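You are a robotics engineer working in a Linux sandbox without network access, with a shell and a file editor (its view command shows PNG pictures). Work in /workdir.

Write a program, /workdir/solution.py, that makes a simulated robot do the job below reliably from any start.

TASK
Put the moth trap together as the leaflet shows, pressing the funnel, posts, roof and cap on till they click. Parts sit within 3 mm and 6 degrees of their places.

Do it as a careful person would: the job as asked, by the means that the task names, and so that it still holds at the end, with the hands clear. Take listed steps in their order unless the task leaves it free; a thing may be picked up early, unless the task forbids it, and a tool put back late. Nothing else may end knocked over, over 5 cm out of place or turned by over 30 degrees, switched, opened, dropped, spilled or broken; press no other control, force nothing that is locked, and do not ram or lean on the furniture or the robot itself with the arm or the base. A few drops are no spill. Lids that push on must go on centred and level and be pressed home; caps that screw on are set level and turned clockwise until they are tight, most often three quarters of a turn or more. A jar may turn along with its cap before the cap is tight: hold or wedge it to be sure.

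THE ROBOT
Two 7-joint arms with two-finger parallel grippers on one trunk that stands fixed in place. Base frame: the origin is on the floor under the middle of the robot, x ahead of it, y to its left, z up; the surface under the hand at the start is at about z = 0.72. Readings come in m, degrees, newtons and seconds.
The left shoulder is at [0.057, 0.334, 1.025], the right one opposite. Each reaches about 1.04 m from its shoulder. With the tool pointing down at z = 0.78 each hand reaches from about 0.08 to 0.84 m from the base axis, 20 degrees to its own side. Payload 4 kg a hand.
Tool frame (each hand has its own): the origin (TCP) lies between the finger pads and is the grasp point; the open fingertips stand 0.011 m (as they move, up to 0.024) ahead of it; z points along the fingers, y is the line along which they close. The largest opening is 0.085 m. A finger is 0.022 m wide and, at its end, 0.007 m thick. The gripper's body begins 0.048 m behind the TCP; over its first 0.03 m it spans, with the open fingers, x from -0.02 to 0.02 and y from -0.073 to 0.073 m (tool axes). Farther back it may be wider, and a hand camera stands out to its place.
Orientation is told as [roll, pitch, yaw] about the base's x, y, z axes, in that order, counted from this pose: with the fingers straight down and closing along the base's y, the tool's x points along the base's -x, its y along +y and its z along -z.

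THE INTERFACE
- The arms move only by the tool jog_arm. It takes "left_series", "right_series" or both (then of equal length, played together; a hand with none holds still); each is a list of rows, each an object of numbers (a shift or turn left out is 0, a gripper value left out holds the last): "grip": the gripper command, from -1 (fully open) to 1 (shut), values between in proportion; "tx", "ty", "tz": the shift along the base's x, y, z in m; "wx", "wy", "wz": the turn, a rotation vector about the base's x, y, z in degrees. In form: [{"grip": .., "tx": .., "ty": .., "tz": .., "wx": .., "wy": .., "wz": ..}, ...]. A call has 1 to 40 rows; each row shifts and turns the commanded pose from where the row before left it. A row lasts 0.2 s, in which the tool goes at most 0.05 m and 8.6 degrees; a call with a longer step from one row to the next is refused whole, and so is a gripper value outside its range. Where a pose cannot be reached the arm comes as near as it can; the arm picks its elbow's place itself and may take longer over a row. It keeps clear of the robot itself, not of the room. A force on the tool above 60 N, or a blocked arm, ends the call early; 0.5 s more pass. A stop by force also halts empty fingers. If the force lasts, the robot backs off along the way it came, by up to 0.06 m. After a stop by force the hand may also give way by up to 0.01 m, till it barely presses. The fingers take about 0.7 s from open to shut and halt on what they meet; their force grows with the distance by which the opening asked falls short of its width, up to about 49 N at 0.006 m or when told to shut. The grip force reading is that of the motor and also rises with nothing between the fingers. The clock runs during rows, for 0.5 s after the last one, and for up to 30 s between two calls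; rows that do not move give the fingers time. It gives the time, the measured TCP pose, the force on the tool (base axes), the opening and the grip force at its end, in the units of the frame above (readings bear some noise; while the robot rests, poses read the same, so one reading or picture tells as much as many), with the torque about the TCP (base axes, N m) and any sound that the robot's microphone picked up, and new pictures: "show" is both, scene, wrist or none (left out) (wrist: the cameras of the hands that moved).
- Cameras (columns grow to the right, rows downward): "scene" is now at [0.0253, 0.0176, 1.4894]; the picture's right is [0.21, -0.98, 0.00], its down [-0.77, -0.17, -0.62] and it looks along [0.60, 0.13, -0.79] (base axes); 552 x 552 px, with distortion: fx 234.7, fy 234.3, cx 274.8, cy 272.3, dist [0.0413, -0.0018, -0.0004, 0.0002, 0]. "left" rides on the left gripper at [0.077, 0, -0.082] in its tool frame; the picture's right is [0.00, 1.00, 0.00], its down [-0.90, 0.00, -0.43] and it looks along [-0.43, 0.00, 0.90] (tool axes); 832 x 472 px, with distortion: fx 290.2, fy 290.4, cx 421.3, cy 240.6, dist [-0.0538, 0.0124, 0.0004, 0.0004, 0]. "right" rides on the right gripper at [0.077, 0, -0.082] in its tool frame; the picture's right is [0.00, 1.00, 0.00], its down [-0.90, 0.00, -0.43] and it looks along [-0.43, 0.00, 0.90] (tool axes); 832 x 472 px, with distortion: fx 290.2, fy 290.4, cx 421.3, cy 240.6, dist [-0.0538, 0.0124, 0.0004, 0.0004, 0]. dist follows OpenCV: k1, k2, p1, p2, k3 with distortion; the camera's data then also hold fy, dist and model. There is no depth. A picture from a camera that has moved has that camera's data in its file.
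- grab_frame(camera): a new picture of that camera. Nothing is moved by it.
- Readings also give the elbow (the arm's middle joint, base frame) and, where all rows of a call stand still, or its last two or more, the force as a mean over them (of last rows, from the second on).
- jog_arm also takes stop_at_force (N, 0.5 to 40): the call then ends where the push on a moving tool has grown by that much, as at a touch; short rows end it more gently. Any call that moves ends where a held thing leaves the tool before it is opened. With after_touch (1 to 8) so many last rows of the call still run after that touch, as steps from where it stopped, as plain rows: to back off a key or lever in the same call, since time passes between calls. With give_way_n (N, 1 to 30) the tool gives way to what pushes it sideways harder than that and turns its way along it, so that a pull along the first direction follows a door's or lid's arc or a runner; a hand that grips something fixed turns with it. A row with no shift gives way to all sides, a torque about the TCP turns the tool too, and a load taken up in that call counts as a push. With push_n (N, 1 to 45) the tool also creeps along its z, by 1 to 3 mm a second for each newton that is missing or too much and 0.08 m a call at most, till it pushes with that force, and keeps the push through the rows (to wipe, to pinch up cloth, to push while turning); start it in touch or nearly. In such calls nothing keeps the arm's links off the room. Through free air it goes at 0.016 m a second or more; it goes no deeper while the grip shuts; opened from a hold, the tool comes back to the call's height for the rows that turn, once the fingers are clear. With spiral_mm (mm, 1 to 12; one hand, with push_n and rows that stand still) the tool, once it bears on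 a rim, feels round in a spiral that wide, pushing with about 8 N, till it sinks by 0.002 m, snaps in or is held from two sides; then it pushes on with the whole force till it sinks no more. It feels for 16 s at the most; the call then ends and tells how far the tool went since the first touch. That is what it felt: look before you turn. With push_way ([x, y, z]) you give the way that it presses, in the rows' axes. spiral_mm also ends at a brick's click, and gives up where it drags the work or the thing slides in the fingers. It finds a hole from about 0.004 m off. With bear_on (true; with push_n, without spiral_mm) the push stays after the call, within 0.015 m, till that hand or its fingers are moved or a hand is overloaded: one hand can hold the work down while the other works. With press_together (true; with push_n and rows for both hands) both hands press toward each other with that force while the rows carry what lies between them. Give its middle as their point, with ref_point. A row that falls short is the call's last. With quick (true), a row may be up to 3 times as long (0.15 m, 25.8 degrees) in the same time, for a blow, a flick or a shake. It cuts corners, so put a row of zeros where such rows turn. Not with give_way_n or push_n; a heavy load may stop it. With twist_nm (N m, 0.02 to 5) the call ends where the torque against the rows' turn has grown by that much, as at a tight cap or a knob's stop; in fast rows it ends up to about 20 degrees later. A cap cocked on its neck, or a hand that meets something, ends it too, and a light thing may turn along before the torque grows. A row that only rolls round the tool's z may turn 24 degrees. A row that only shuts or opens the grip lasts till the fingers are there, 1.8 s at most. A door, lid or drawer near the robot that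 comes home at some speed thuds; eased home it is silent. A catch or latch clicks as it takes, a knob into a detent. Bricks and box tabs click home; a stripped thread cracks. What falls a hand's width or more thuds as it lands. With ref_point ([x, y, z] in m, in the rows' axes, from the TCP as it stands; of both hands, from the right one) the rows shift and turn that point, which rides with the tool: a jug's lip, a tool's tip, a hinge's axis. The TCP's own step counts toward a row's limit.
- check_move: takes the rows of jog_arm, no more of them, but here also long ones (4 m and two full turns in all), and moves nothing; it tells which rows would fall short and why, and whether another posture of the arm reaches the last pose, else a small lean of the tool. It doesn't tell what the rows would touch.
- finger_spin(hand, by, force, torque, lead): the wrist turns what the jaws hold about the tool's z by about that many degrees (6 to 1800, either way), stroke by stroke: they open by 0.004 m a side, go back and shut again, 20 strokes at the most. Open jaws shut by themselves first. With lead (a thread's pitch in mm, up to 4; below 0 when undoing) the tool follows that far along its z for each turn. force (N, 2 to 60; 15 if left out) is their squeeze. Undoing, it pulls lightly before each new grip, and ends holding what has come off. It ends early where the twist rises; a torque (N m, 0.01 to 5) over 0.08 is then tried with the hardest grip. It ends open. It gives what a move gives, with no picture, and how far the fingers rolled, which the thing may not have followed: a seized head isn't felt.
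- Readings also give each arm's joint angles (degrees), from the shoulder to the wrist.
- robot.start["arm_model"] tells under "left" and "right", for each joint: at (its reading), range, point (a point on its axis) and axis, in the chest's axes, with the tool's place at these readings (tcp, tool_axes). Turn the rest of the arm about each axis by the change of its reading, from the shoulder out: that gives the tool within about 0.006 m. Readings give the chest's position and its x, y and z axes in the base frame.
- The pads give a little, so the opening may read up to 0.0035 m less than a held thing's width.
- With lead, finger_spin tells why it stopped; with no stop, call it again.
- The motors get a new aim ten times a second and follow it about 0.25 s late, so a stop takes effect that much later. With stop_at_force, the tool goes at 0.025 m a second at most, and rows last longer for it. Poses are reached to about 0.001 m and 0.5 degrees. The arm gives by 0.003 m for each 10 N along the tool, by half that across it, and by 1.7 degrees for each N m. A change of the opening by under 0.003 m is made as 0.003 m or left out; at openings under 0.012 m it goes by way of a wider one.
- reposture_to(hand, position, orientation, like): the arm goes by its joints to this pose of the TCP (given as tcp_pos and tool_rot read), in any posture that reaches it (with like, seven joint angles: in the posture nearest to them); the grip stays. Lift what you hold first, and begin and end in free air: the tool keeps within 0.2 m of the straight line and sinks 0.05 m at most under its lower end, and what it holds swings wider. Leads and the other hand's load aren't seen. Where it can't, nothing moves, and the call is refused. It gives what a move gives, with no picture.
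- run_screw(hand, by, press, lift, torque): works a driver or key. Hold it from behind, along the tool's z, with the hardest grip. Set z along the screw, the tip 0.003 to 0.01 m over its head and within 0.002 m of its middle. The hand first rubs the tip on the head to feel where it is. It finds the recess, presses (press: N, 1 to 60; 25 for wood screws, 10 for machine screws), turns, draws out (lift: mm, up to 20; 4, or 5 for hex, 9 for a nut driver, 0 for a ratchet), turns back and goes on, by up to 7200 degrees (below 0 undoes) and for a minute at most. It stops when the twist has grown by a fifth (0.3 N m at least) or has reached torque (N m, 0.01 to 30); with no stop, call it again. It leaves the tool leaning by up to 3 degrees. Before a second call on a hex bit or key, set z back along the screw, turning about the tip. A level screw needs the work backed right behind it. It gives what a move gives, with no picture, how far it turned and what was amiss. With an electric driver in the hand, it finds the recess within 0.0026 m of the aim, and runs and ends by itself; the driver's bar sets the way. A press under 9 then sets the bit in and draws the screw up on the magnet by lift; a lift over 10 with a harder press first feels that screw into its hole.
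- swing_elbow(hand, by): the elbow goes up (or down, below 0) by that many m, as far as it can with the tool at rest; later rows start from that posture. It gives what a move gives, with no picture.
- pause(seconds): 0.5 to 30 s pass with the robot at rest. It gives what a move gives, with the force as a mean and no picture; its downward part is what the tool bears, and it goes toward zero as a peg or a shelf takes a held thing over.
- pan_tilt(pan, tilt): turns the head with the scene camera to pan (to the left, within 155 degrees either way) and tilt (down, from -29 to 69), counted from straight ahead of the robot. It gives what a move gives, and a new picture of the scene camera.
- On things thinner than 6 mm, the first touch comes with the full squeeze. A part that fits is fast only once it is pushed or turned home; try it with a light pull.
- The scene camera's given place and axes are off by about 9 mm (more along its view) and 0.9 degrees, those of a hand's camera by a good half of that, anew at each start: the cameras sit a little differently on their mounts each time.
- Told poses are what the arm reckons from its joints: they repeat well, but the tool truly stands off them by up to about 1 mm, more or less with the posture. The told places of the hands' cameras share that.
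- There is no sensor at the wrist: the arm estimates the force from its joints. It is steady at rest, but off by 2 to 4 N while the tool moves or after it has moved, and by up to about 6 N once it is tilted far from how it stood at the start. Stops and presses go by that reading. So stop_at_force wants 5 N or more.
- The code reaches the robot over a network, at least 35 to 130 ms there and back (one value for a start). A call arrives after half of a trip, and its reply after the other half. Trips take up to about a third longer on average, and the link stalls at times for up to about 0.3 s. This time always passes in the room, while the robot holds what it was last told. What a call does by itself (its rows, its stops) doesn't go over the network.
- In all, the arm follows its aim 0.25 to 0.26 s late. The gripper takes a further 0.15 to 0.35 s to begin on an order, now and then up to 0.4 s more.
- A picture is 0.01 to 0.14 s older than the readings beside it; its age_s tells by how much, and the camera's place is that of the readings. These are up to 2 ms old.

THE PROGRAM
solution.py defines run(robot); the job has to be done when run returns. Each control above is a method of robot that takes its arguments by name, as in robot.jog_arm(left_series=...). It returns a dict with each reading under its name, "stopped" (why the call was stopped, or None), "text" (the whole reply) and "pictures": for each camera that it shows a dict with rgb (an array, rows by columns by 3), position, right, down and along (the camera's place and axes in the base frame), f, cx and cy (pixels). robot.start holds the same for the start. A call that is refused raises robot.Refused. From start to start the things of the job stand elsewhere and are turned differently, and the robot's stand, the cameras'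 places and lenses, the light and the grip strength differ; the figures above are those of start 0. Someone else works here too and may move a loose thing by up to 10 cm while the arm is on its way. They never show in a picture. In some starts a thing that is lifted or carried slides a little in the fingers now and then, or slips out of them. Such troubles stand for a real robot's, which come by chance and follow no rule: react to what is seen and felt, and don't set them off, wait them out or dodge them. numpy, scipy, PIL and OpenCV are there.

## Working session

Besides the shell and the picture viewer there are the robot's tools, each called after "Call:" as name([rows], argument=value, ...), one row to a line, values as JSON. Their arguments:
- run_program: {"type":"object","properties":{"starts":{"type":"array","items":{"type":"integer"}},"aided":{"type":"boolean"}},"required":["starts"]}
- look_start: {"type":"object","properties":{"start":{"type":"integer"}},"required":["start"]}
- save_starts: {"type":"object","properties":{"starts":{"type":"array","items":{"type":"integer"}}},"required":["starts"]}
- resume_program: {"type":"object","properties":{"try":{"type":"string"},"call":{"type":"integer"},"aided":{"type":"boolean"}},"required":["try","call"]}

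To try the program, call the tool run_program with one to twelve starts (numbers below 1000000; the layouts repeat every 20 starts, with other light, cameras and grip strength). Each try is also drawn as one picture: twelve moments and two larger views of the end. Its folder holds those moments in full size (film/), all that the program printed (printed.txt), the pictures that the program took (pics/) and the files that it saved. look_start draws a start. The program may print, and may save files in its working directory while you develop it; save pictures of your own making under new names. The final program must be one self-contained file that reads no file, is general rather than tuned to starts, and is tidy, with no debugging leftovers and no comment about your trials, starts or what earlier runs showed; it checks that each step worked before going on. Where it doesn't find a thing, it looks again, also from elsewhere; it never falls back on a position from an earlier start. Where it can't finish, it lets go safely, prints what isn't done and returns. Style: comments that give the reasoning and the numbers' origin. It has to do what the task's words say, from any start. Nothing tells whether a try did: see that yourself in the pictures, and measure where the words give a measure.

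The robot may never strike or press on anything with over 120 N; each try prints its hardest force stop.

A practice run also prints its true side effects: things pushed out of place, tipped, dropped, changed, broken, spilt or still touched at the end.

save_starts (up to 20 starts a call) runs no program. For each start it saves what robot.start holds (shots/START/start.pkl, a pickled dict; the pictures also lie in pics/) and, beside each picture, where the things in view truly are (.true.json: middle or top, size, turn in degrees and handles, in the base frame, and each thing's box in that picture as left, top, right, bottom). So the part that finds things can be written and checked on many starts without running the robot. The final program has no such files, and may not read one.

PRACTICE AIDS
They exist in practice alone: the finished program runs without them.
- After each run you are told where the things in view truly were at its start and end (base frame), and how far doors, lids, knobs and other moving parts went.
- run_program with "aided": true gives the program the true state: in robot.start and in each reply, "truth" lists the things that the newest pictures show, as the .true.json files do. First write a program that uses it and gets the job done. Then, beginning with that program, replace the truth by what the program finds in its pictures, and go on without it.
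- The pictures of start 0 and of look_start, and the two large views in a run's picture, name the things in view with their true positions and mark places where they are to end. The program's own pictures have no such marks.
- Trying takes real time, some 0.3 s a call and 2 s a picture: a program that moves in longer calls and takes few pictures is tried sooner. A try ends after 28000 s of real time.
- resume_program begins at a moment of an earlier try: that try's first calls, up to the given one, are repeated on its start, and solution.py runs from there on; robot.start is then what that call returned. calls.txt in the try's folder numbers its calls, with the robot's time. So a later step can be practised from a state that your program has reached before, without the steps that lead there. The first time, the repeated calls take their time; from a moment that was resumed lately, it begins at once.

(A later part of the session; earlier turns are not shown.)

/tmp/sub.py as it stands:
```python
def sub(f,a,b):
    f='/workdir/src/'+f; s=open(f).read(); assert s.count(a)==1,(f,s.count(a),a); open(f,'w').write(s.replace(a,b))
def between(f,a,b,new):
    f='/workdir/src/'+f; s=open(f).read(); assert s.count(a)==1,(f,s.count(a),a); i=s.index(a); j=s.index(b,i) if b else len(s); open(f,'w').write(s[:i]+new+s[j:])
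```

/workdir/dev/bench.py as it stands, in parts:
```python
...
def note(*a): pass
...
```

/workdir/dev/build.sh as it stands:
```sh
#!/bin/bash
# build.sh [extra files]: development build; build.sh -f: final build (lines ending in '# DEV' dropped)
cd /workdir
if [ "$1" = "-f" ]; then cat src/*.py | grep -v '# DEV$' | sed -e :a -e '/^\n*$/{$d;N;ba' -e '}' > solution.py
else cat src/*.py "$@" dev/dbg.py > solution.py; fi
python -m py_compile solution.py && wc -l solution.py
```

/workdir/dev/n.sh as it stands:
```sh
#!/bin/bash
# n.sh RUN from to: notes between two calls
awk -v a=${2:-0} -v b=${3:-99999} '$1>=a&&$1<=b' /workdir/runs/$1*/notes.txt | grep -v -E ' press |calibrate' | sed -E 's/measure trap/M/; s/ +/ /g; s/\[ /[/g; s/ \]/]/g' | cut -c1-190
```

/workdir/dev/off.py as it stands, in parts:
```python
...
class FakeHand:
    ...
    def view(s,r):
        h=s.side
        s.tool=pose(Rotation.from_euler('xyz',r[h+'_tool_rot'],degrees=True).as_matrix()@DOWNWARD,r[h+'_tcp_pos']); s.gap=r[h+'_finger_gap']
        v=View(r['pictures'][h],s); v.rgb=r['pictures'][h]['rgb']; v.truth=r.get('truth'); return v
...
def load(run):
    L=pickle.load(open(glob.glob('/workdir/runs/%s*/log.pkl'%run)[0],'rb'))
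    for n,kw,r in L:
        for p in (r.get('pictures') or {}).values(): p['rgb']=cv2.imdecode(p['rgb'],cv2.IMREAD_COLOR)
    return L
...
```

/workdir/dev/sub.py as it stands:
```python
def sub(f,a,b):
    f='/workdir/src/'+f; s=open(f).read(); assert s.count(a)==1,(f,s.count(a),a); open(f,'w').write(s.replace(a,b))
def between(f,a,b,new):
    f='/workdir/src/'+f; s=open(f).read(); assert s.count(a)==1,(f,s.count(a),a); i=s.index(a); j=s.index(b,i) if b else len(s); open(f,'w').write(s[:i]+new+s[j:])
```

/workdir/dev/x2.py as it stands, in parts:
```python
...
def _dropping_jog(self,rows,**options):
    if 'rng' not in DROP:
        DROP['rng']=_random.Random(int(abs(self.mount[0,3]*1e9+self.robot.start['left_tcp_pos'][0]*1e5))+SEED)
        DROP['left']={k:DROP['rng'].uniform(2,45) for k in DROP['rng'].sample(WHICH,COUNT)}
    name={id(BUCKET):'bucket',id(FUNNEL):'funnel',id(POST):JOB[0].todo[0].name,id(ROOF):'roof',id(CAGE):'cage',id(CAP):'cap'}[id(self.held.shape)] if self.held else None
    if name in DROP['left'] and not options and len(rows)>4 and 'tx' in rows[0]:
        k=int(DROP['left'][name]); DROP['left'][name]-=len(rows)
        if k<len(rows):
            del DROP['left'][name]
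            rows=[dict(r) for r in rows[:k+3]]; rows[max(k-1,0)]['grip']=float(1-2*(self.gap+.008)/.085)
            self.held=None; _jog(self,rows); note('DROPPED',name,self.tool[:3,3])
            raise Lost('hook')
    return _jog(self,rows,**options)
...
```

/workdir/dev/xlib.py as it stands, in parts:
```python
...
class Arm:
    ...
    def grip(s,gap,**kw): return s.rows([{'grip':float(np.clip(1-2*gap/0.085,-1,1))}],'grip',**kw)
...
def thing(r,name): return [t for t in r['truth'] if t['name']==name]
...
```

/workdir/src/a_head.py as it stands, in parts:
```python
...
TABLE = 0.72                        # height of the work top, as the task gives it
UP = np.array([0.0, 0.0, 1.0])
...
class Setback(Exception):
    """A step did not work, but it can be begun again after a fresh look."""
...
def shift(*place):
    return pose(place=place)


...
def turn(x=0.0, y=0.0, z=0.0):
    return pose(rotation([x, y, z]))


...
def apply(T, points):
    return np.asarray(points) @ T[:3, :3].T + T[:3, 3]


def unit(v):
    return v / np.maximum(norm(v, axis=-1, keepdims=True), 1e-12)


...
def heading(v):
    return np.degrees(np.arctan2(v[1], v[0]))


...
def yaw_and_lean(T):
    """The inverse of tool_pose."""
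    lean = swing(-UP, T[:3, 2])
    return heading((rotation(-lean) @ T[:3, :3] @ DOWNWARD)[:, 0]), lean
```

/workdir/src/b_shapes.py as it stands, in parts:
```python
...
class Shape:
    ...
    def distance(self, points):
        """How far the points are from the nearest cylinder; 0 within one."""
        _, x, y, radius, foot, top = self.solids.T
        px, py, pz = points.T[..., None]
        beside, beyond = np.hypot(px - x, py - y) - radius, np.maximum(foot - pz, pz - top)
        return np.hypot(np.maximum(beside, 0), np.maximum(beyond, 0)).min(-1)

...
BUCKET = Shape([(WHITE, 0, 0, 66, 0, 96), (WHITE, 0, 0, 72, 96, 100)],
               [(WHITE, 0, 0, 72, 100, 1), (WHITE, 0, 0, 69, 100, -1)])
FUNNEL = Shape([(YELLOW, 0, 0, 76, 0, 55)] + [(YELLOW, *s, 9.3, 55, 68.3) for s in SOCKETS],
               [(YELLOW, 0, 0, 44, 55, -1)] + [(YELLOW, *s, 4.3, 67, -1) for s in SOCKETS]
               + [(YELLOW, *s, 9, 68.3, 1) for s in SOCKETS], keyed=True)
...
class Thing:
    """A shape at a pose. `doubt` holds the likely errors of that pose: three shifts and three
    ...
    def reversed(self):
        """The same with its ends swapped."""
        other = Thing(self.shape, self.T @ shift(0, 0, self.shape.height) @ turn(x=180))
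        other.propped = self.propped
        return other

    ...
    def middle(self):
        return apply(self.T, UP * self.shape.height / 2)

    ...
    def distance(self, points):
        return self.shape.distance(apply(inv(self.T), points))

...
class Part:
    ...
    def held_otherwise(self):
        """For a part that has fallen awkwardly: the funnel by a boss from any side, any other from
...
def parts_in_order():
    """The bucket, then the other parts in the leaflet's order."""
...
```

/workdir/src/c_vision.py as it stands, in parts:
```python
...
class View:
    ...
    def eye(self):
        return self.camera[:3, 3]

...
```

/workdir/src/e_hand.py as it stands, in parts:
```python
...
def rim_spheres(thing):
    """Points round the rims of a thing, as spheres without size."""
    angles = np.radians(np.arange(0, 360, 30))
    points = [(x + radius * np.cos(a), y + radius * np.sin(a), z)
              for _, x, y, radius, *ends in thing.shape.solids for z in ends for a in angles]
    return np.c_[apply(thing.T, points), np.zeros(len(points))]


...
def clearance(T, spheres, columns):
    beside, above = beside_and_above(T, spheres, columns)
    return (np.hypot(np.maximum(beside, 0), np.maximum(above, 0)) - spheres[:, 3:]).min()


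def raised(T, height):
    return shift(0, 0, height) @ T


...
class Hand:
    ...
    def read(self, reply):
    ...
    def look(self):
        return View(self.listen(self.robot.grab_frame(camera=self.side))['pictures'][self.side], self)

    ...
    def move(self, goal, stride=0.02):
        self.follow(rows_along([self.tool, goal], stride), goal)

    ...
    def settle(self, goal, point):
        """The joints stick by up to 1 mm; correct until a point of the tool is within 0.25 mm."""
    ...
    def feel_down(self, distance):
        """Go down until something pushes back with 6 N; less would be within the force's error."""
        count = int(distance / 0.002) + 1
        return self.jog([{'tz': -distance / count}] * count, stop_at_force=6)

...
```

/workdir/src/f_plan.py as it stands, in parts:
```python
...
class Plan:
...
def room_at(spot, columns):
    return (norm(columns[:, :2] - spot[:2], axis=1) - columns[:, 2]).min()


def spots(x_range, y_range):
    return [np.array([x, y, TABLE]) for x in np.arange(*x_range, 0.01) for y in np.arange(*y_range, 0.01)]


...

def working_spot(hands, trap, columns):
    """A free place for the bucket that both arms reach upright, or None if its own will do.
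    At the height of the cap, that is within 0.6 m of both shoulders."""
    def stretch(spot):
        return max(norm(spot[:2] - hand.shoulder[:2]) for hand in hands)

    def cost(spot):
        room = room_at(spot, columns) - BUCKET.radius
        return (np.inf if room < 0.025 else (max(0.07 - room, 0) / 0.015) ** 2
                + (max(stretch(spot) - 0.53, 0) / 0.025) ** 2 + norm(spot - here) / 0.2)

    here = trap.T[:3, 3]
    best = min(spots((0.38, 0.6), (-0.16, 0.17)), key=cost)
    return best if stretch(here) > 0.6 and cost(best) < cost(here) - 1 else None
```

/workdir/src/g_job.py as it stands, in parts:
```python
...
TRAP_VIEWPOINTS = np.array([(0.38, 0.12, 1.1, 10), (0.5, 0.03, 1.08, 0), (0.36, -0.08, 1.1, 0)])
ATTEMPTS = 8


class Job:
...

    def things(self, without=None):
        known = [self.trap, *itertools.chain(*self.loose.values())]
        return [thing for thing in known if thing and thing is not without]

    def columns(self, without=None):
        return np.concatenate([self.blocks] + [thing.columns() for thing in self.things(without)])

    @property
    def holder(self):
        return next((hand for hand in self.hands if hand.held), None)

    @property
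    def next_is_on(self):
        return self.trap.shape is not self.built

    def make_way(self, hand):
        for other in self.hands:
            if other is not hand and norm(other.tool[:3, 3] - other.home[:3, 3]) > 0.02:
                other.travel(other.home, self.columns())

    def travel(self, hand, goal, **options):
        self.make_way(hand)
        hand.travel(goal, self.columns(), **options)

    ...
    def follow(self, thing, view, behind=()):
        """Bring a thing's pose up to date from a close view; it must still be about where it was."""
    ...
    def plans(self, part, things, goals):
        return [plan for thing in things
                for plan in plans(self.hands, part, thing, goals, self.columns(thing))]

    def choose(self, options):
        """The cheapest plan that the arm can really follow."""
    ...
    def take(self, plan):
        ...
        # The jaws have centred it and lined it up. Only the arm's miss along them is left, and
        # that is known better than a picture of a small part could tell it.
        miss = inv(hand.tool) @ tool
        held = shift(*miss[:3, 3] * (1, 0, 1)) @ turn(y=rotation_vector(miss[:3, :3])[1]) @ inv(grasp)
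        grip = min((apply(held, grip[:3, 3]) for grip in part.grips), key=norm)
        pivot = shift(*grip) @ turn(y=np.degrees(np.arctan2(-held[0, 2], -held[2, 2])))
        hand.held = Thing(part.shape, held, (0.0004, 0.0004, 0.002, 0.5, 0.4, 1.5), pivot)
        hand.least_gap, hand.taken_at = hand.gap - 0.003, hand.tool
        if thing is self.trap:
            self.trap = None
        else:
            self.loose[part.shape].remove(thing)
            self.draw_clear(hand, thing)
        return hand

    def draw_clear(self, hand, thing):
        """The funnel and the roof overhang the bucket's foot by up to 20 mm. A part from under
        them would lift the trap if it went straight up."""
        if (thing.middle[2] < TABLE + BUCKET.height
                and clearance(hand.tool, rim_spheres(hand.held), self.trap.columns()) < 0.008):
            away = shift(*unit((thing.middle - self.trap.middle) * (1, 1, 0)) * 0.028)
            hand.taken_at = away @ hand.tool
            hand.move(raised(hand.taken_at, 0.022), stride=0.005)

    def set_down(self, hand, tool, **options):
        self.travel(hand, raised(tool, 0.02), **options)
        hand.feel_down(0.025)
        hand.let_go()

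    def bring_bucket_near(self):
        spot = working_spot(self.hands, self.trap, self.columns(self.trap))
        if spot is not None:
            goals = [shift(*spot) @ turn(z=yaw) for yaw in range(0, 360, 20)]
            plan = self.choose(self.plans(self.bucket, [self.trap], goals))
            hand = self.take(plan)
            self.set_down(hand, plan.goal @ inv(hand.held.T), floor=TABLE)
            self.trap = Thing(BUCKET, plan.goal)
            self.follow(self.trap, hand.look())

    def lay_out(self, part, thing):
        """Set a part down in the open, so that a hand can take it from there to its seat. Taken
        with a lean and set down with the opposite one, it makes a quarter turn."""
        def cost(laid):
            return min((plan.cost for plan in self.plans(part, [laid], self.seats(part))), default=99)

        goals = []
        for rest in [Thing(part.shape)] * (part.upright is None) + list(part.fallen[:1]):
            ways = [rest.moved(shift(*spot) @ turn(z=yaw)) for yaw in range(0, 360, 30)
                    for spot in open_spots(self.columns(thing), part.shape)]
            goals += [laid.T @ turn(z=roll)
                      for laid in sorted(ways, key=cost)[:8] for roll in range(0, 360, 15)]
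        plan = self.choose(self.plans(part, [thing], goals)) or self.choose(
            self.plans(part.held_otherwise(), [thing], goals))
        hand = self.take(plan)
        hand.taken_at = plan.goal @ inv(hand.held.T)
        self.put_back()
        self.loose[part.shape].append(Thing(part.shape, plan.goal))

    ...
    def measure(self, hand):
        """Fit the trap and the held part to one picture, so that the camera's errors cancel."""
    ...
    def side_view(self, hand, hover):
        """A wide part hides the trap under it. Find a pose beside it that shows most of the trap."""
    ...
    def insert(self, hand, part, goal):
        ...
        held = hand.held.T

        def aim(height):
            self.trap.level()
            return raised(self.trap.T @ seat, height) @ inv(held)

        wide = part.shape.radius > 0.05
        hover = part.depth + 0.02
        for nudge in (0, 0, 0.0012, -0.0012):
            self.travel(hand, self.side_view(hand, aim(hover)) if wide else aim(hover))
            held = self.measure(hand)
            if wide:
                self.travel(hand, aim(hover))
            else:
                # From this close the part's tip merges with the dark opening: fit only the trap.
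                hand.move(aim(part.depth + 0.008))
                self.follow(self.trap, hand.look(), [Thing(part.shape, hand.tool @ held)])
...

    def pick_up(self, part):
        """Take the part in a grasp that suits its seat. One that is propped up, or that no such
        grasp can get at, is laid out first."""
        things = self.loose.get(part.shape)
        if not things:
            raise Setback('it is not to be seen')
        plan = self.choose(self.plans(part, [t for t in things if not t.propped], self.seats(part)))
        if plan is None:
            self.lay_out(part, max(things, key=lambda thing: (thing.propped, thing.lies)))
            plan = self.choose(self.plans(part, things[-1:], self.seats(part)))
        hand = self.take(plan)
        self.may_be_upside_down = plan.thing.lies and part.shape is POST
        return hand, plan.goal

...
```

```bash
cd /workdir && export OMP_NUM_THREADS=1 OPENBLAS_NUM_THREADS=1; cat dev/replay.py dev/zfit.py; python dev/held.py 029_start81; python - <<'E'
import pickle,numpy as np
L=pickle.load(open('/workdir/runs/029_start81/log.pkl','rb'))
last={}
for i,(n,kw,r) in enumerate(L[:128]):
    if 'left_tcp_pos' in r: last=r
    if n=='grab_frame' and i>48:
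        for t in r.get('truth') or []:
            if 'funnel' in t['name']: print(i,last['left_tcp_pos'],last['left_tool_rot'],last['left_finger_gap'],t['centre'],t['yaw'],t['tilt'])
E
```

```text
"""replay.py RUN [-q] [call,call..]: replay a logged run through the current sources (or the run's own with -o);
stops when the calls diverge in kind; draws the last fit made at each given call"""
exec(open('/workdir/dev/off.py').read())
class End(BaseException): pass
class Fake:
    class Refused(Exception): pass
    def __init__(s,L): s.L=L; s.start=L[0][2]; s.i=0
    def __getattr__(s,name):
        def call(**kw):
            global LAST
            fix=lambda kw: any(k.endswith('series') and len(v)==1 and 'tx' in v[0] for k,v in kw.items())
            nxt=lambda: s.i+1<len(s.L) and fix(s.L[s.i+1][1])
            if fix(kw) and not nxt(): return LAST
            while not fix(kw) and nxt(): s.i+=1
            s.i+=1
            if s.i>=len(s.L) or s.L[s.i][0]!=name: raise End(s.i,name)
            LAST=s.L[s.i][2]
            if 'refused' in LAST: raise s.Refused(LAST['refused'])
            return LAST
        return call
FITS={}; VIEWS={}
def replay(name,quiet=True,own=False,until=10**6):
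    global R,note,adjust
    if own:
        src=open(glob.glob('/workdir/runs/%s*/solution.py'%name)[0]).read().split('# ---- development wrapper')[0]
        exec(compile(src,'own','exec'),globals())
    R=Fake(load(name)[:until]); _n=note; _a=adjust; _i=View.__init__
    def note(*a):
        if not quiet: _n(R.i+1,*a)
    def init(s,p,h): _i(s,p,h); s.rgb=p['rgb']; s.call=R.i; s.truth=R.L[R.i][2].get('truth'); s.gap=h.gap; VIEWS[R.i]=s
    def adjust(things,views,*a,**k):
        before=[copy.copy(t) for t in things]
        _a(things,views,*a,**k); FITS.setdefault(R.i,[]).append(([copy.copy(t) for t in things],list(views),before,[copy.copy(t) for t in k.get('behind',())]))
    View.__init__=init
    try: run(R)
    except End as e: print('end of log',e.__context__ or e)
    finally: note=_n; adjust=_a; View.__init__=_i
if __name__=='__main__':
    args=[a for a in sys.argv[1:] if a[0]!='-']
    calls=[int(c) for c in args[1].split(',')] if len(args)>1 else []
    replay(args[0],'-q' in sys.argv,'-o' in sys.argv,max(calls)+1 if calls else 10**6)
    ims=[]
    for c in calls:
        c=max(k for k in VIEWS if k<=c)
        things=FITS[c][-1][0] if c in FITS else []
        ims.append(draw(VIEWS[c],things,(200,20,640,400) if '-w' not in sys.argv else None,1.4 if '-w' not in sys.argv else 1,gamma=.8))
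    if ims: sheet(ims,3 if '-w' not in sys.argv else 2)
"""zfit.py RUN:call[,call..] ...: zoomed overlay of the smallest thing last fitted at these calls (-o own sources)"""
import sys
argv=sys.argv[1:]; sys.argv=['x']; __name__='z'
exec(open('/workdir/dev/replay.py').read())
ims=[]
for a in [a for a in argv if a[0]!='-']:
    r,cs=a.split(':'); cs=[int(c) for c in cs.split(',')]; FITS.clear(); VIEWS.clear()
    replay(r,True,'-o' in argv,max(cs)+1)
    for c in cs:
        c=max(k for k in VIEWS if k<=c); v=VIEWS[c]; things,_,_,behind=FITS[c][-1]
        t=min(things,key=lambda t:t.shape.radius); p=v.project(apply(t.T,[[0,0,0],[0,0,t.shape.height]])); m=p.mean(0).astype(int); h=int(max(np.abs(p-m).max()+15,40))
        ims.append(draw(v,things+behind,tuple(np.r_[m-h,m+h]),400/(2*h),gamma=.6))
        if '-r' in argv: ims.append(draw(v,[],tuple(np.r_[m-h,m+h]),400/(2*h),mask=False,gamma=.6))
sheet(ims,4)
029_start81 113 trap funnel [-5.9 -0.7 -0.7] tilt 2/0; 116 trap funnel [-6.9  0.6  0.4] tilt 2/0; 302 cage cap [ 2.8 -0.8 -1.7] tilt 1/1; 304 cage cap [ 2.4 -1.5 -1. ] tilt 1/0
50 [0.5633, 0.1004, 0.8805] [-0.3, 0.0, 55.4] 0.0432 [0.61, 0.067, 0.754] -64.0 0
52 [0.5614, 0.1004, 0.8197] [-0.1, -0.4, 55.4] 0.0432 [0.61, 0.067, 0.754] -64.0 0
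60 [0.561, 0.0998, 0.8002] [-0.1, 0.1, 55.7] 0.0173 [0.61, 0.067, 0.754] -64.0 0
62 [0.4751, -0.0218, 0.9201] [-0.1, 0.3, 39.8] 0.0173 [0.513, -0.066, 0.874] -80.0 0
71 [0.3626, 0.0424, 0.9202] [0.1, 0.0, 39.8] 0.0173 [0.401, -0.002, 0.874] -80.0 0
73 [0.4738, -0.0228, 0.9195] [0.2, 0.5, 39.2] 0.0173 [0.512, -0.067, 0.873] -80.0 1
82 [0.3624, 0.0425, 0.9202] [0.1, -0.2, 39.3] 0.0173 [0.401, -0.002, 0.874] -80.0 1
84 [0.4737, -0.0223, 0.9196] [-0.3, -0.2, 38.8] 0.0173 [0.512, -0.067, 0.874] -80.0 0
93 [0.3612, 0.042, 0.9205] [0.0, 0.3, 38.9] 0.0173 [0.399, -0.003, 0.874] -80.0 1
95 [0.4738, -0.0226, 0.9201] [-0.6, -0.2, 38.4] 0.0173 [0.512, -0.067, 0.874] -80.0 0
108 [0.3296, 0.4298, 1.0497] [0.2, -0.2, 54.8] 0.0168 [0.382, 0.401, 1.004] -60.0 2
110 [0.3297, 0.4299, 1.0498] [0.2, -0.2, 54.8] 0.0168 [0.382, 0.402, 1.004] -60.0 2
112 [0.3296, 0.4298, 1.0498] [0.2, -0.2, 54.8] 0.0168 [0.382, 0.402, 1.004] -60.0 2
113 [0.3296, 0.4298, 1.0498] [0.2, -0.2, 54.8] 0.0168 [0.382, 0.401, 1.004] -60.0 2
116 [0.4713, -0.0249, 0.9193] [-0.4, 0.3, 45.2] 0.0168 [0.518, -0.061, 0.873] -69.0 2
126 [0.3585, 0.0408, 0.9223] [-0.8, 2.0, 38.7] 0.0412 [0.401, -0.002, 0.846] -75.0 0/workdir/dev/held.py:22: RuntimeWarning: invalid value encountered in arccos
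  d=(R.T@(np.array(t['centre'])-p)-c0)*1000; tilt=np.degrees(np.arccos((R@up)[2]))
```

```bash
cd /workdir && cat > dev/dstat.py <<'E'
import glob,re,sys,numpy as np,collections
np.set_printoptions(suppress=True,precision=2,linewidth=200)
rows=collections.defaultdict(list)
for f in sorted(glob.glob('runs/*/notes.txt')):
    if f[5:8]<sys.argv[1]: continue
    part=None
    for l in open(f):
        w=l.split()
        if w[1]=='plan': part=w[2]
        if w[1]=='down':
            x=[float(v) for v in re.findall(r'-?\d+\.?\d*',l)]
            rows[part].append((f[5:-10],x))
lim={'funnel':4.9,'post':6,'roof':6,'lure':6,'cap':3.3}
for p,R in rows.items():
    bad=[(f,x) for f,x in R if x[1]>lim[p]]; X=np.array([x for f,x in R if x[1]<=lim[p]])
    print(p,len(R),'misses',len(bad),'proud',np.percentile(X[:,1],[0,5,50,95,100]),'lat sd',X[:,2:4].std(0))
    for f,x in bad: print('    ',f,x[:4])
E
python dev/dstat.py 016; sed -n 62,72p runs/029_start81/calls.txt | cut -c1-250
```

```text
funnel 51 misses 7 proud [0.17 0.55 1.08 1.47 2.62] lat sd [0.43 0.5 ]
     016_start48 [64.0, 7.43, -0.06, 0.04]
     019_start52 [69.0, 8.42, 1.01, -0.6]
     022_start78 [103.0, 8.9, 0.51, 0.13]
     029_start81 [70.0, 8.39, 0.81, 0.15]
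     029_start81 [81.0, 8.21, 0.37, -0.92]
     029_start81 [92.0, 7.76, -0.99, -0.93]
     029_start81 [103.0, 8.38, 0.91, -0.07]
post 153 misses 23 proud [-7.   -0.36  1.06  1.56  1.99] lat sd [0.39 0.42]
     016_start43 [88.0, 10.86, 0.06, 0.58]
     016_start44 [93.0, 10.39, -0.01, 0.39]
     016_start46 [106.0, 11.27, 0.37, 0.12]
     016_start46 [185.0, 12.39, 0.6, 0.28]
     016_start47 [103.0, 11.38, 1.14, -0.26]
     016_start48 [111.0, 12.59, 0.18, 0.17]
     016_start48 [122.0, 12.29, 0.38, -0.3]
     016_start48 [133.0, 12.42, -0.64, 1.22]
     016_start48 [144.0, 12.21, 0.9, -0.96]
     016_start48 [250.0, 10.47, -0.18, -0.21]
     016_start48 [261.0, 10.19, -0.24, 0.57]
     016_start49 [186.0, 11.18, 0.24, 0.21]
     019_start50 [199.0, 10.84, -0.22, -0.31]
     019_start50 [207.0, 10.79, 0.31, 0.26]
     019_start51 [88.0, 11.27, 0.21, -0.17]
     019_start52 [117.0, 11.41, -0.41, 0.07]
     019_start53 [109.0, 11.22, 0.08, -0.1]
     019_start55 [109.0, 11.35, 0.63, 0.34]
     019_start57 [105.0, 11.19, 0.83, 0.55]
     021_start63 [133.0, 7.51, 0.64, 0.34]
     021_start63 [144.0, 7.47, -0.88, 0.18]
     022_start78 [186.0, 10.91, 0.5, 0.88]
     027_start72 [145.0, 10.9, 0.6, 0.43]
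roof 36 misses 3 proud [0.24 0.79 1.24 1.73 2.71] lat sd [0.46 0.4 ]
     016_start43 [182.0, 14.13, 0.15, 1.12]
     018_start45 [190.0, 12.34, -0.18, -0.11]
     028_start63 [324.0, 7.77, -0.63, 0.01]
lure 52 misses 22 proud [0.27 0.42 1.   2.04 2.5 ] lat sd [0.48 0.55]
     016_start43 [218.0, 50.75, 0.47, -0.02]
     016_start43 [229.0, 51.05, 0.09, 0.15]
     016_start43 [240.0, 51.13, -0.0, 0.24]
     019_start54 [229.0, 48.65, 0.71, -0.63]
     021_start62 [311.0, 28.79, 0.25, -0.28]
     021_start62 [322.0, 50.63, 0.2, -0.46]
     022_start66 [350.0, 51.33, 0.23, -0.31]
     022_start66 [361.0, 51.42, -0.03, -0.12]
     022_start66 [372.0, 52.25, -0.56, 0.48]
     022_start74 [261.0, 51.85, 0.51, 0.04]
     022_start74 [272.0, 51.29, 1.69, -0.41]
     022_start74 [283.0, 51.97, -0.73, 0.09]
     022_start74 [294.0, 51.33, 1.82, 0.55]
     022_start74 [317.0, 51.99, -0.66, -0.76]
     022_start74 [328.0, 51.25, -0.09, -1.24]
     022_start74 [339.0, 51.67, -0.5, -0.09]
     022_start74 [347.0, 51.3, 1.03, -0.37]
     026_start79 [412.0, 7.74, -0.15, 0.39]
     027_start66 [342.0, 50.25, -1.01, -0.43]
     029_start83 [234.0, 50.78, -0.58, -0.5]
     029_start83 [245.0, 50.74, 0.44, 0.09]
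     029_start83 [254.0, 50.46, -0.09, 0.41]
cap 59 misses 31 proud [-0.72 -0.51  0.91  2.37  3.13] lat sd [0.35 0.37]
     016_start40 [249.0, 4.15, 0.15, 0.1]
     016_start43 [274.0, 4.94, -0.45, -0.23]
     016_start43 [282.0, 4.95, 0.06, -0.21]
     016_start43 [293.0, 4.76, -0.1, 0.72]
     016_start48 [365.0, 3.72, 0.33, 0.06]
     019_start53 [270.0, 4.51, 0.19, 0.01]
     019_start54 [266.0, 4.57, 0.19, -0.0]
     027_start66 [442.0, 6.46, -0.29, 0.05]
     027_start66 [453.0, 6.49, -0.41, -0.13]
     027_start66 [461.0, 6.61, -0.68, -0.99]
     027_start66 [472.0, 6.45, 0.54, 1.53]
     027_start66 [494.0, 5.78, 0.05, -0.94]
     027_start66 [505.0, 6.27, 1.03, 0.86]
     027_start66 [516.0, 6.1, -0.76, -1.01]
     027_start66 [527.0, 6.16, 1.25, 0.62]
     027_start72 [446.0, 6.28, 0.54, -0.34]
     027_start72 [456.0, 6.09, 0.5, -0.06]
     027_start72 [467.0, 6.2, -1.35, -1.33]
     027_start72 [478.0, 5.87, 0.34, 0.54]
     027_start72 [501.0, 6.39, 0.23, -0.57]
     027_start72 [510.0, 6.41, -0.04, -0.1]
     027_start72 [517.0, 6.38, -0.43, -0.59]
     027_start72 [525.0, 6.41, 1.04, 0.6]
     027_start75 [421.0, 6.55, -0.12, 0.51]
     027_start75 [428.0, 6.32, 0.15, 0.36]
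     027_start75 [439.0, 6.58, -1.24, 0.97]
     027_start75 [449.0, 6.76, 0.8, -0.91]
     027_start75 [468.0, 5.56, 0.12, 0.08]
     027_start75 [479.0, 5.89, -0.57, -0.73]
     027_start75 [488.0, 5.78, -0.45, 1.12]
     027_start75 [499.0, 6.13, 0.19, -0.94]
62 130.5 s grab_frame
63 133.1 s jog_arm
64 134.1 s jog_arm
65 134.8 s jog_arm
66 135.6 s jog_arm
67 136.4 s jog_arm
68 137.1 s jog_arm
69 138.7 s jog_arm
70 140.0 s jog_arm
71 140.1 s grab_frame
72 142.6 s jog_arm
```

```bash
cd /workdir && export OMP_NUM_THREADS=1 OPENBLAS_NUM_THREADS=1; cat > /tmp/e.py <<'E'
exec(open('dev/sub.py').read())
between('g_job.py',"        for nudge in (0, 0, 0.0012, -0.0012):","    def pick_up(",'''        for nudges in NUDGES:
            self.travel(hand, self.side_view(hand, aim(hover)) if wide else aim(hover))
            held = self.measure(hand)
            if wide:
                self.travel(hand, aim(hover))
            else:
                # From this close the part's tip merges with the dark opening: fit only the trap.
                hand.move(aim(part.depth + 0.008))
                self.follow(self.trap, hand.look(), [Thing(part.shape, hand.tool @ held)])
            for nudge in nudges:
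                aside = shift(*turn(z=yaw_and_lean(hand.tool)[0])[:3, :2] @ nudge / 1000)
                hand.settle(aside @ aim(part.depth + 0.003), held[:3, 3])
                touched = hand.feel_down(part.depth + 0.01)
                proud = hand.tool[2, 3] - aim(0)[2, 3]
                note('down', proud * 1000, (apply(hand.tool, held[:3, 3]) - apply(aim(0), held[:3, 3])) * 1000, hand.force, nudge)  # DEV
                if touched and proud < min(0.55 * part.depth, 0.006):
                    return
                hand.move(raised(hand.tool, part.depth + 0.003 - proud), stride=0.01)
        hand.held.doubt *= 4        # it may have turned in the fingers: let the pictures decide
        raise Setback('it did not go into its place')

''')
sub('g_job.py',"ATTEMPTS = 8\n",'''# An opening takes a part that is up to about 1 mm off. Where it does not, the part is tapped round
# the aim, in three rounds with a fresh measure each: mm along and across the camera's view.
NUDGES = ([(0, 0), (1.2, 0), (-1.2, 0)], [(0, 0), (0, 1.2), (0, -1.2)],
          [(1.3, 1.3), (-1.3, -1.3), (1.3, -1.3), (-1.3, 1.3)])
ATTEMPTS = 8
''')
# moving the trap
between('g_job.py',"    def bring_bucket_near(self):","    def lay_out(",'''    def handle(self):
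        """The trap as a part to be carried: by the roof's hub, a free boss or the bucket's wall."""
        top = next(part for part in reversed(self.fitted) if part.shape.radius > 0.05)
        grips = [shift(*top.seat) @ grip for grip in top.grips]
        if top.shape is FUNNEL:
            grips = [grip for grip in grips if self.built.distance(grip[:3, 3] + UP * 0.02) > 0.005]
        return replace(top, shape=self.built, grips=grips, floor=top.floor + top.seat[2])

    def move_trap(self):
        """Carry the trap to where both arms reach it and nothing is in their way."""
        spot = working_spot(self.hands, self.trap, self.columns(self.trap))
        turns = [heading(self.trap.T[:, 0])] if self.built.keyed else range(0, 360, 20)
        goals = [shift(*spot) @ turn(z=yaw) for yaw in turns]
        plan = self.choose(self.plans(self.handle(), [self.trap], goals))
        hand = self.take(plan)
        self.set_down(hand, plan.goal @ inv(hand.held.T), floor=TABLE)
        self.trap = Thing(self.built, plan.goal)
        self.follow(self.trap, hand.look())

    def bring_bucket_near(self):
        if stretch(self.hands, self.trap.middle) > 0.6:
            self.move_trap()

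''')
between('f_plan.py',"def working_spot(",None,'''def stretch(hands, spot):
    """How far the farther shoulder is. Up to 0.6 m, both hands can stand upright over the cap."""
    return max(norm(spot[:2] - hand.shoulder[:2]) for hand in hands)


def working_spot(hands, trap, columns):
    """A free place for the trap that is within easy reach of both arms."""
    def cost(spot):
        room = room_at(spot, columns) - BUCKET.radius
        return ((max(0.07 - room, 0) / 0.015) ** 2 + (max(stretch(hands, spot) - 0.53, 0) / 0.025) ** 2
                + norm(spot - trap.T[:3, 3]) / 0.2)

    free = [spot for spot in spots((0.38, 0.6), (-0.16, 0.17))
            if room_at(spot, columns) > BUCKET.radius + 0.025]
    if not free:
        raise Setback('there is no room for the trap')
    return min(free, key=cost)

''')
E
grep -n "self.bucket\|self.trap = None\|is BUCKET\|if self.trap\|self.todo.remove" src/*.py; cat runs/02[0-9]*/notes.txt | grep "plan bucket" | wc -l
```

```text
src/d_find.py:19:        if to_hint[view.index(pixel)] > scale * (0.03 + shape.radius * (shape is BUCKET)):
src/g_job.py:18:        self.bucket, *self.todo = parts_in_order()
src/g_job.py:20:        self.trap = None            # those as a Thing, with the next part if it sits on them
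src/g_job.py:83:        trap, before = found[0], heading(self.trap.T[:, 0]) if self.trap else 0
src/g_job.py:164:            self.trap = None
src/g_job.py:188:            plan = self.choose(self.plans(self.bucket, [self.trap], goals))
src/g_job.py:234:        if self.trap.agreement < 0.5 or self.trap.edges_seen < 80:
src/g_job.py:384:        self.todo.remove(part)
src/g_job.py:400:                if held and (held is kept or held.shape is BUCKET):
23
```

```bash
cd /workdir && export OMP_NUM_THREADS=1 OPENBLAS_NUM_THREADS=1; cat >> /tmp/e.py <<'E'
sub('g_job.py',"""        self.bucket, *self.todo = parts_in_order()
        self.built = BUCKET         # the shape of the parts that are finished
        self.trap = None            # those as a Thing, with the next part if it sits on them
""","""        bucket, *self.todo = parts_in_order()
        self.fitted = [bucket]
        self.built = BUCKET         # the shape of the fitted parts
        self.trap = None            # those as a Thing, with the next part if it sits on them
""")
sub('g_job.py',"""        known = [self.trap, *itertools.chain(*self.loose.values())]
""","""        known = [None if self.holds_trap else self.trap, *itertools.chain(*self.loose.values())]
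""")
sub('g_job.py',"""    @property
    def next_is_on(self):""","""    @property
    def holds_trap(self):
        return self.holder and self.holder.held.shape is self.built

    @property
    def next_is_on(self):""")
sub('g_job.py',"""        if thing is self.trap:
            self.trap = None
        else:
""","""        if thing is not self.trap:
""")
sub('g_job.py',"        self.todo.remove(part)\n","        self.fitted.append(self.todo.pop(0))\n")
sub('g_job.py',"held.shape is BUCKET):","self.holds_trap):")
sub('g_job.py',"""            self.plans(part.held_otherwise(), [thing], goals))
""","""            self.plans(part.held_otherwise(), [thing], goals))
        if plan is None and self.overhung(thing, 0.06):
            self.move_trap()
            raise Setback('it was too near the trap, which has now been moved')
""")
between('g_job.py',"    def draw_clear(","    def set_down(",'''    def overhung(self, thing, margin):
        """Whether a thing is within a margin of the room under the funnel and the roof, which
        overhang the bucket's foot by up to 20 mm."""
        return (thing.middle[2] < TABLE + BUCKET.height
                and clearance(np.eye(4), rim_spheres(thing), self.trap.columns()) < margin)

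    def draw_clear(self, hand, thing):
        """A part from under the overhang would lift the trap if it went straight up."""
        if self.overhung(thing, 0.008):
            away = shift(*unit((thing.middle - self.trap.middle) * (1, 1, 0)) * 0.028)
            hand.taken_at = away @ hand.tool
            hand.move(raised(hand.taken_at, 0.022), stride=0.005)

''')
E
python /tmp/e.py; cat > dev/x3.py <<'E'


# ---- development only: carry the trap about at each stage
_fit=Job.fit_next; MOVED=set()
def working_spot(hands,trap,columns):
    free=[s for s in spots((0.38,0.6),(-0.16,0.17)) if room_at(s,columns)>BUCKET.radius+0.04 and stretch(hands,s)<.58 and norm(s-trap.T[:3,3])>.05]
    return min(free,key=lambda s:norm(s-trap.T[:3,3]))
def _fit_next(self):
    key=(id(self),self.todo[0].name)
    if self.todo[0].name in('post 1','post 3','lure cage','cap') and key not in MOVED:
        MOVED.add(key); self.move_trap()
    _fit(self)
Job.fit_next=_fit_next
E
dev/build.sh dev/x3.py
```

```text
1653 solution.py
```

Call:
run_program(starts=[82,86], aided=true)

```text
start 82: the program ran to its end; ended at 472 s after 304 calls; force stops 0; side effects: none; picture: runs/030_start82/film.png
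truly, at the start (base frame, m): trap bucket middle [0.456, 0.029, 0.77], turned 160.0 degrees; lure cage middle [0.785, 0.421, 0.756], turned 72.0 degrees; trap funnel middle [0.492, 0.249, 0.754], turned -8.0 degrees; trap post middle [0.508, -0.163, 0.758], turned -71.0 degrees; trap post middle [0.524, -0.21, 0.758], turned -71.0 degrees; trap post middle [0.54, -0.258, 0.758], turned -71.0 degrees; trap roof middle [0.725, -0.233, 0.733], turned 71.0 degrees; cage cap middle [0.635, 0.479, 0.728], turned -21.0 degrees; post rack middle [0.524, -0.21, 0.73], turned -71.0 degrees
truly, at the end (base frame, m): trap bucket middle [0.382, 0.061, 0.77], turned 175.0 degrees; lure cage middle [0.382, 0.06, 0.924], turned 74.0 degrees; trap funnel middle [0.382, 0.061, 0.845], turned 15.0 degrees; trap post middle [0.341, 0.019, 0.897], turned -41.0 degrees; trap post middle [0.439, 0.046, 0.897], turned -41.0 degrees; trap post middle [0.367, 0.118, 0.897], turned -40.0 degrees; trap roof middle [0.382, 0.061, 0.928], turned 135.0 degrees; cage cap middle [0.382, 0.06, 0.962], turned -81.0 degrees; cage stand middle [0.54, 0.43, 0.733], turned -90.0 degrees; post rack middle [0.524, -0.211, 0.73], turned -71.0 degrees
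The moth trap is put together.
calls 305 cpu 42

start 86: the program ran to its end; ended at 482 s after 318 calls; force stops 0; side effects: none; picture: runs/030_start86/film.png
truly, at the start (base frame, m): trap bucket middle [0.499, 0.044, 0.77], turned 96.0 degrees; lure cage middle [0.647, 0.3, 0.756], turned -156.0 degrees; trap funnel middle [0.424, 0.302, 0.754], turned 163.0 degrees; trap post middle [0.58, -0.086, 0.758], turned -85.0 degrees; trap post middle [0.584, -0.136, 0.758], turned -85.0 degrees; trap post middle [0.589, -0.186, 0.758], turned -85.0 degrees; trap roof middle [0.842, -0.191, 0.733], turned 177.0 degrees; cage cap middle [0.721, 0.388, 0.728], turned -26.0 degrees; post rack middle [0.584, -0.136, 0.73], turned -85.0 degrees; cage stand middle [0.54, 0.48, 0.733], turned -90.0 degrees
truly, at the end (base frame, m): trap bucket middle [0.431, -0.022, 0.77], turned 95.0 degrees; lure cage middle [0.431, -0.022, 0.924], turned 173.0 degrees; trap funnel middle [0.431, -0.022, 0.845], turned 120.0 degrees; trap post middle [0.38, -0.051, 0.897], turned -70.0 degrees; trap post middle [0.482, -0.052, 0.897], turned -70.0 degrees; trap post middle [0.432, 0.037, 0.897], turned -55.0 degrees; trap roof middle [0.431, -0.022, 0.928], turned -120.0 degrees; cage cap middle [0.431, -0.022, 0.962], turned -101.0 degrees; cage stand middle [0.54, 0.48, 0.733], turned -90.0 degrees
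The moth trap is put together.
calls 319 cpu 38
```

```bash
cd /workdir && dev/n.sh 030_start82 | grep -E "plan|gripped|down|SETB" | head -40; python dev/held.py 030 2>/dev/null; sed -i 's/uniform(2,45)/uniform(2,22)/' dev/x2.py; dev/build.sh dev/x2.py
```

```text
30 plan funnel left 0.09 [0.54 0.21 0.8 51.67 -0.05 -0.11 0.] [0.51 -0. 0.89 60.04 -0.06 0.14 0.]
42 gripped 17.1 [0.38 -0.07 0.3]
49 down 1.09 [0.25 -0.96 1.09] [0.2 -1.6 2.5] (0, 0)
70 plan funnel right 0.03 [0.41 -0. 0.89 -59.89 -0.14 0.06 0.] [0.44 -0.04 0.89 -59.89 0. 0. 0.]
82 gripped 17.1 [0.07 0.05 0.4]
88 plan post 1 right 0.46 [0.52 -0.21 0.78 -75. -0.02 0.01 0.] [0.54 -0.03 0.92 -51.87 -0.12 0.11 0.]
96 gripped 12.8 [-0.12 0.11 -1.24]
106 down 1.54 [-0.22 -0.81 1.54] [-0.5 0.1 3.5] (0, 0)
114 plan post 2 right 0.46 [0.54 -0.26 0.78 -74.98 -0. -0.07 0.] [0.48 0.05 0.92 -51.61 0.08 -0.04 0.]
126 gripped 12.8 [-0.12 0.17 -1.63]
136 down 0.77 [0.16 0.27 0.77] [-0.9 -1.1 2.3] (0, 0)
146 plan funnel right 0.0 [0.44 -0.04 0.89 -51.75 0.03 0.13 -0.] [0.41 0. 0.89 -51.75 0. 0. 0.]
157 gripped 17.1 [0.08 -0.01 -1.77]
163 plan post 3 right 0.44 [0.51 -0.16 0.78 -75. 0. 0.04 -0.] [0.41 0. 0.92 -43.94 -0.03 0.08 0.]
175 gripped 12.8 [-0.69 0.51 0.33]
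185 down 0.7 [0.67 -0.05 0.7] [-0.9 -0.4 1.6] (0, 0)
193 plan roof right 1.7 [0.72 -0.23 0.75 -139.23 8.22 -8.8 0.] [0.45 0.04 0.95 -73.96 11.47 3.34 -0.]
201 gripped 44.1 [0.28 0.36 -0.14]
208 down 1.37 [-0.28 0.49 1.37] [-0.7 -1.7 0.8] (0, 0)
220 plan roof left 0.01 [0.45 0.05 0.95 46.11 0.17 0.05 -0.] [0.41 0.02 0.95 46.11 0. 0. 0.]
232 gripped 44.1 [0.37 -0.44 -0.92]
238 plan lure cage left 4.89 [0.78 0.42 0.8 28.33 10.73 -19.37 0.] [0.41 0.02 0.97 30.8 11.11 -18.8 0.]
250 gripped 33.9 [0.77 -0.04 1.]
260 down 0.65 [-0.3 -0.83 0.63] [1.8 -1.3 3.1] (0, 0)
264 plan roof left 0.0 [0.41 0.02 0.95 45.57 -0.08 0.03 0.] [0.38 0.06 0.95 45.57 0. 0. 0.]
273 gripped 44.1 [-0.34 -0.59 0.46]
279 plan cap left 0.01 [0.63 0.48 0.74 104.98 -0. -0.02 0.] [0.38 0.06 0.98 45.38 -0.3 0.37 0.]
291 gripped 36.8 [0.51 0.42 0.4]
297 down 0.88 [0.18 0.11 0.88] [-1.5 0.2 2.1] (0, 0)
030_start82 
030_start86 
1664 solution.py
```

Call:
run_program(starts=[84,87,88,89,90], aided=true)

```text
start 84: the program ran to its end; ended at 581 s after 336 calls; force stops 0; side effects: none; picture: runs/031_start84/film.png
truly, at the start (base frame, m): trap bucket middle [0.693, 0.06, 0.77], turned -173.0 degrees; lure cage middle [0.772, 0.485, 0.756], turned -168.0 degrees; trap funnel middle [0.688, 0.257, 0.754], turned 3.0 degrees; trap post middle [0.647, -0.085, 0.758], turned -106.0 degrees; trap post middle [0.634, -0.133, 0.758], turned -106.0 degrees; trap post middle [0.621, -0.181, 0.758], turned -106.0 degrees; trap roof middle [0.879, -0.245, 0.733], turned 6.0 degrees; cage cap middle [0.585, 0.451, 0.728], turned -155.0 degrees; post rack middle [0.634, -0.133, 0.73], turned -106.0 degrees
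truly, at the end (base frame, m): trap bucket middle [0.469, -0.001, 0.77], turned -174.0 degrees; lure cage middle [0.469, 0.0, 0.924], turned 78.0 degrees; trap funnel middle [0.469, -0.001, 0.845], turned -74.0 degrees; trap post middle [0.426, 0.04, 0.897], turned 32.0 degrees; trap post middle [0.525, 0.016, 0.897], turned -90.0 degrees; trap post middle [0.454, -0.058, 0.897], turned -89.0 degrees; trap roof middle [0.469, -0.001, 0.928], turned 46.0 degrees; cage cap middle [0.469, 0.0, 0.962], turned 146.0 degrees
post 3: hook
The moth trap is put together.
calls 337 cpu 79

start 87: the program ran to its end; ended at 779 s after 426 calls; force stops 0; side effects: none; picture: runs/031_start87/film.png
truly, at the start (base frame, m): trap bucket middle [0.722, 0.054, 0.77], turned 145.0 degrees; lure cage middle [0.74, 0.303, 0.756], turned 128.0 degrees; trap funnel middle [0.445, 0.075, 0.754], turned 50.0 degrees; trap post middle [0.633, -0.3, 0.758], turned -79.0 degrees; trap post middle [0.643, -0.349, 0.758], turned -79.0 degrees; trap post middle [0.653, -0.398, 0.758], turned -79.0 degrees; trap roof middle [0.873, -0.393, 0.733], turned -7.0 degrees; cage cap middle [0.538, 0.317, 0.728], turned -130.0 degrees; post rack middle [0.643, -0.349, 0.73], turned -79.0 degrees
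truly, at the end (base frame, m): trap bucket middle [0.378, -0.123, 0.77], turned 124.0 degrees; lure cage middle [0.378, -0.124, 0.924], turned 38.0 degrees; trap funnel middle [0.378, -0.123, 0.845], turned 39.0 degrees; trap post middle [0.357, -0.178, 0.897], turned 34.0 degrees; trap post middle [0.436, -0.114, 0.897], turned -54.0 degrees; trap post middle [0.341, -0.077, 0.897], turned -39.0 degrees; trap roof middle [0.378, -0.123, 0.928], turned 39.0 degrees; cage cap middle [0.378, -0.124, 0.962], turned -152.0 degrees
post 3: hook
post 3: it did not click
post 3: it is not where it was
The moth trap is put together.
calls 427 cpu 163

start 88: the program ran to its end; ended at 502 s after 293 calls; force stops 0; side effects: none; picture: runs/031_start88/film.png
truly, at the start (base frame, m): trap bucket middle [0.606, -0.063, 0.77], turned 14.0 degrees; lure cage middle [0.561, 0.128, 0.756], turned -147.0 degrees; trap funnel middle [0.718, 0.189, 0.754], turned -11.0 degrees; trap post middle [0.605, -0.231, 0.758], turned -94.0 degrees; trap post middle [0.601, -0.281, 0.758], turned -94.0 degrees; trap post middle [0.597, -0.331, 0.758], turned -94.0 degrees; trap roof middle [0.797, -0.309, 0.733], turned -91.0 degrees; cage cap middle [0.558, 0.249, 0.728], turned 143.0 degrees; post rack middle [0.601, -0.281, 0.73], turned -94.0 degrees
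truly, at the end (base frame, m): trap bucket middle [0.458, -0.011, 0.77], turned 16.0 degrees; lure cage middle [0.458, -0.011, 0.924], turned 155.0 degrees; trap funnel middle [0.458, -0.011, 0.845], turned -75.0 degrees; trap post middle [0.417, 0.031, 0.897], turned -48.0 degrees; trap post middle [0.443, -0.068, 0.897], turned -64.0 degrees; trap post middle [0.515, 0.005, 0.897], turned -65.0 degrees; trap roof middle [0.458, -0.011, 0.928], turned -75.0 degrees; cage cap middle [0.458, -0.011, 0.962], turned 113.0 degrees; post rack middle [0.6, -0.281, 0.73], turned -94.0 degrees; cage stand middle [0.64, 0.38, 0.733], turned -90.0 degrees
post 3: hook
The moth trap is put together.
calls 294 cpu 81

start 89: the program ran to its end; ended at 588 s after 259 calls; force stops 0; side effects: none; picture: runs/031_start89/film.png
truly, at the start (base frame, m): trap bucket middle [0.701, 0.124, 0.77], turned 30.0 degrees; lure cage middle [0.521, 0.28, 0.756], turned -170.0 degrees; trap funnel middle [0.735, 0.345, 0.754], turned 10.0 degrees; trap post middle [0.556, -0.079, 0.758], turned -112.0 degrees; trap post middle [0.537, -0.126, 0.758], turned -112.0 degrees; trap post middle [0.518, -0.172, 0.758], turned -112.0 degrees; trap roof middle [0.725, -0.197, 0.733], turned 148.0 degrees; cage cap middle [0.775, 0.485, 0.728], turned -119.0 degrees; post rack middle [0.537, -0.126, 0.73], turned -112.0 degrees; cage stand middle [0.59, 0.48, 0.733], turned -90.0 degrees
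truly, at the end (base frame, m): trap bucket middle [0.427, 0.039, 0.77], turned 8.0 degrees; lure cage middle [0.521, 0.28, 0.756], turned -170.0 degrees; trap funnel middle [0.427, 0.039, 0.845], turned -64.0 degrees; trap post middle [0.423, -0.02, 0.897], turned -87.0 degrees; trap post middle [0.481, 0.065, 0.897], turned -88.0 degrees; trap roof middle [0.725, -0.197, 0.733], turned 148.0 degrees; cage cap middle [0.775, 0.485, 0.728], turned -119.0 degrees; cage stand middle [0.59, 0.48, 0.733], turned -90.0 degrees
post 3: hook
post 3: it is not to be seen
post 3: it is not to be seen
post 3: it is not to be seen
post 3: it is not to be seen
post 3: it is not to be seen
Not fitted: post 3, roof, lure cage, cap
calls 260 cpu 281

start 90: the program ran to its end; ended at 795 s after 437 calls; force stops 0; side effects: none; picture: runs/031_start90/film.png
truly, at the start (base frame, m): trap bucket middle [0.613, -0.169, 0.77], turned -8.0 degrees; lure cage middle [0.844, 0.338, 0.756], turned 100.0 degrees; trap funnel middle [0.686, 0.153, 0.754], turned 4.0 degrees; trap post middle [0.517, -0.291, 0.758], turned -91.0 degrees; trap post middle [0.516, -0.341, 0.758], turned -91.0 degrees; trap post middle [0.515, -0.391, 0.758], turned -91.0 degrees; trap roof middle [0.703, -0.427, 0.733], turned -129.0 degrees; cage cap middle [0.653, -0.018, 0.728], turned 92.0 degrees; post rack middle [0.516, -0.341, 0.73], turned -91.0 degrees
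truly, at the end (base frame, m): trap bucket middle [0.46, -0.01, 0.77], turned 14.0 degrees; lure cage middle [0.46, -0.01, 0.924], turned 11.0 degrees; trap funnel middle [0.46, -0.01, 0.845], turned -69.0 degrees; trap post middle [0.45, -0.068, 0.897], turned -53.0 degrees; trap roof middle [0.46, -0.01, 0.928], turned -69.0 degrees; cage cap middle [0.46, -0.01, 0.962], turned 128.0 degrees; post rack middle [0.516, -0.342, 0.73], turned -91.0 degrees
post 1: it slipped out of the fingers
post 3: hook
post 3: it did not click
The moth trap is put together.
calls 438 cpu 168
```

```bash
cd /workdir; python dev/drops.py 031; dev/n.sh 031_start89 150 205
```

```text
== 031_start84
  162 DROPPED post 3 [ 0.6 -0.06 0.91]
  162 SETBACK post 3 hook
  166 trap post [0.592, -0.06, 0.727] tilt 90
  205 trap post [0.419, -0.391, 0.726] tilt 90
== 031_start87
  166 DROPPED post 3 [ 0.55 -0.27 0.89]
  166 SETBACK post 3 hook
  170 trap post [0.53, -0.302, 0.727] tilt 90
  209 trap post [0.357, -0.177, 0.897] tilt 180
  226 trap post [0.358, -0.176, 0.897] tilt 180
  244 SETBACK post 3 it did not click
  247 trap post [0.61, 0.071, 0.727] tilt 90
  271 trap post [0.691, 0.061, 0.727] tilt 90
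  272 SETBACK post 3 it is not where it was
== 031_start88
  154 DROPPED post 3 [ 0.6 -0.23 0.87]
  154 SETBACK post 3 hook
== 031_start89
  157 DROPPED post 3 [0.4 0.05 0.96]
  157 SETBACK post 3 hook
  161 trap post [0.454, 0.036, 0.731] tilt 90
  179 SETBACK post 3 it is not to be seen
== 031_start90
  103 SETBACK post 1 it slipped out of the fingers
  107 trap post [0.651, -0.329, 0.727] tilt 90
  197 DROPPED post 3 [ 0.65 -0.31 0.84]
  197 SETBACK post 3 hook
  200 trap post [0.639, -0.296, 0.727] tilt 90
  243 trap post [0.414, 0.029, 0.897] tilt 180
  282 SETBACK post 3 it did not click
  285 trap post [0.602, -0.15, 0.727] tilt 90
156 gripped 12.7 [0.18 0.25 0.85]
157 DROPPED post 3 [0.4 0.05 0.96]
157 SETBACK post 3 hook
179 sits 6.09 0.91 0.01 3 clicked False
179 found trap [427.89 38.92 720.09] -94.27 0.75 next is on False
179 found roof [724.82 -197.72 732.9 1. 0.95 866.31 0.]
179 found cap [775.76 484.7 727.85 1. 0.91 97.75 0.]
179 found lure cage [520.9 279.3 756.53 1. 0.88 294.59 0.]
179 found post 3
179 SETBACK post 3 it is not to be seen
199 sits 19.29 2.43 0.03 11 clicked False
199 found trap [428.05 39.02 720.27] -94.18 0.78 next is on False
199 found roof [724.67 -197.06 733.05 1. 0.93 1211.31 0.]
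199 found cap [775.63 484.83 727.97 1. 0.96 113.58 0.]
199 found lure cage [521.07 279.59 756.72 1. 0.86 301.96 0.]
199 found post 3
199 SETBACK post 3 it is not to be seen
```

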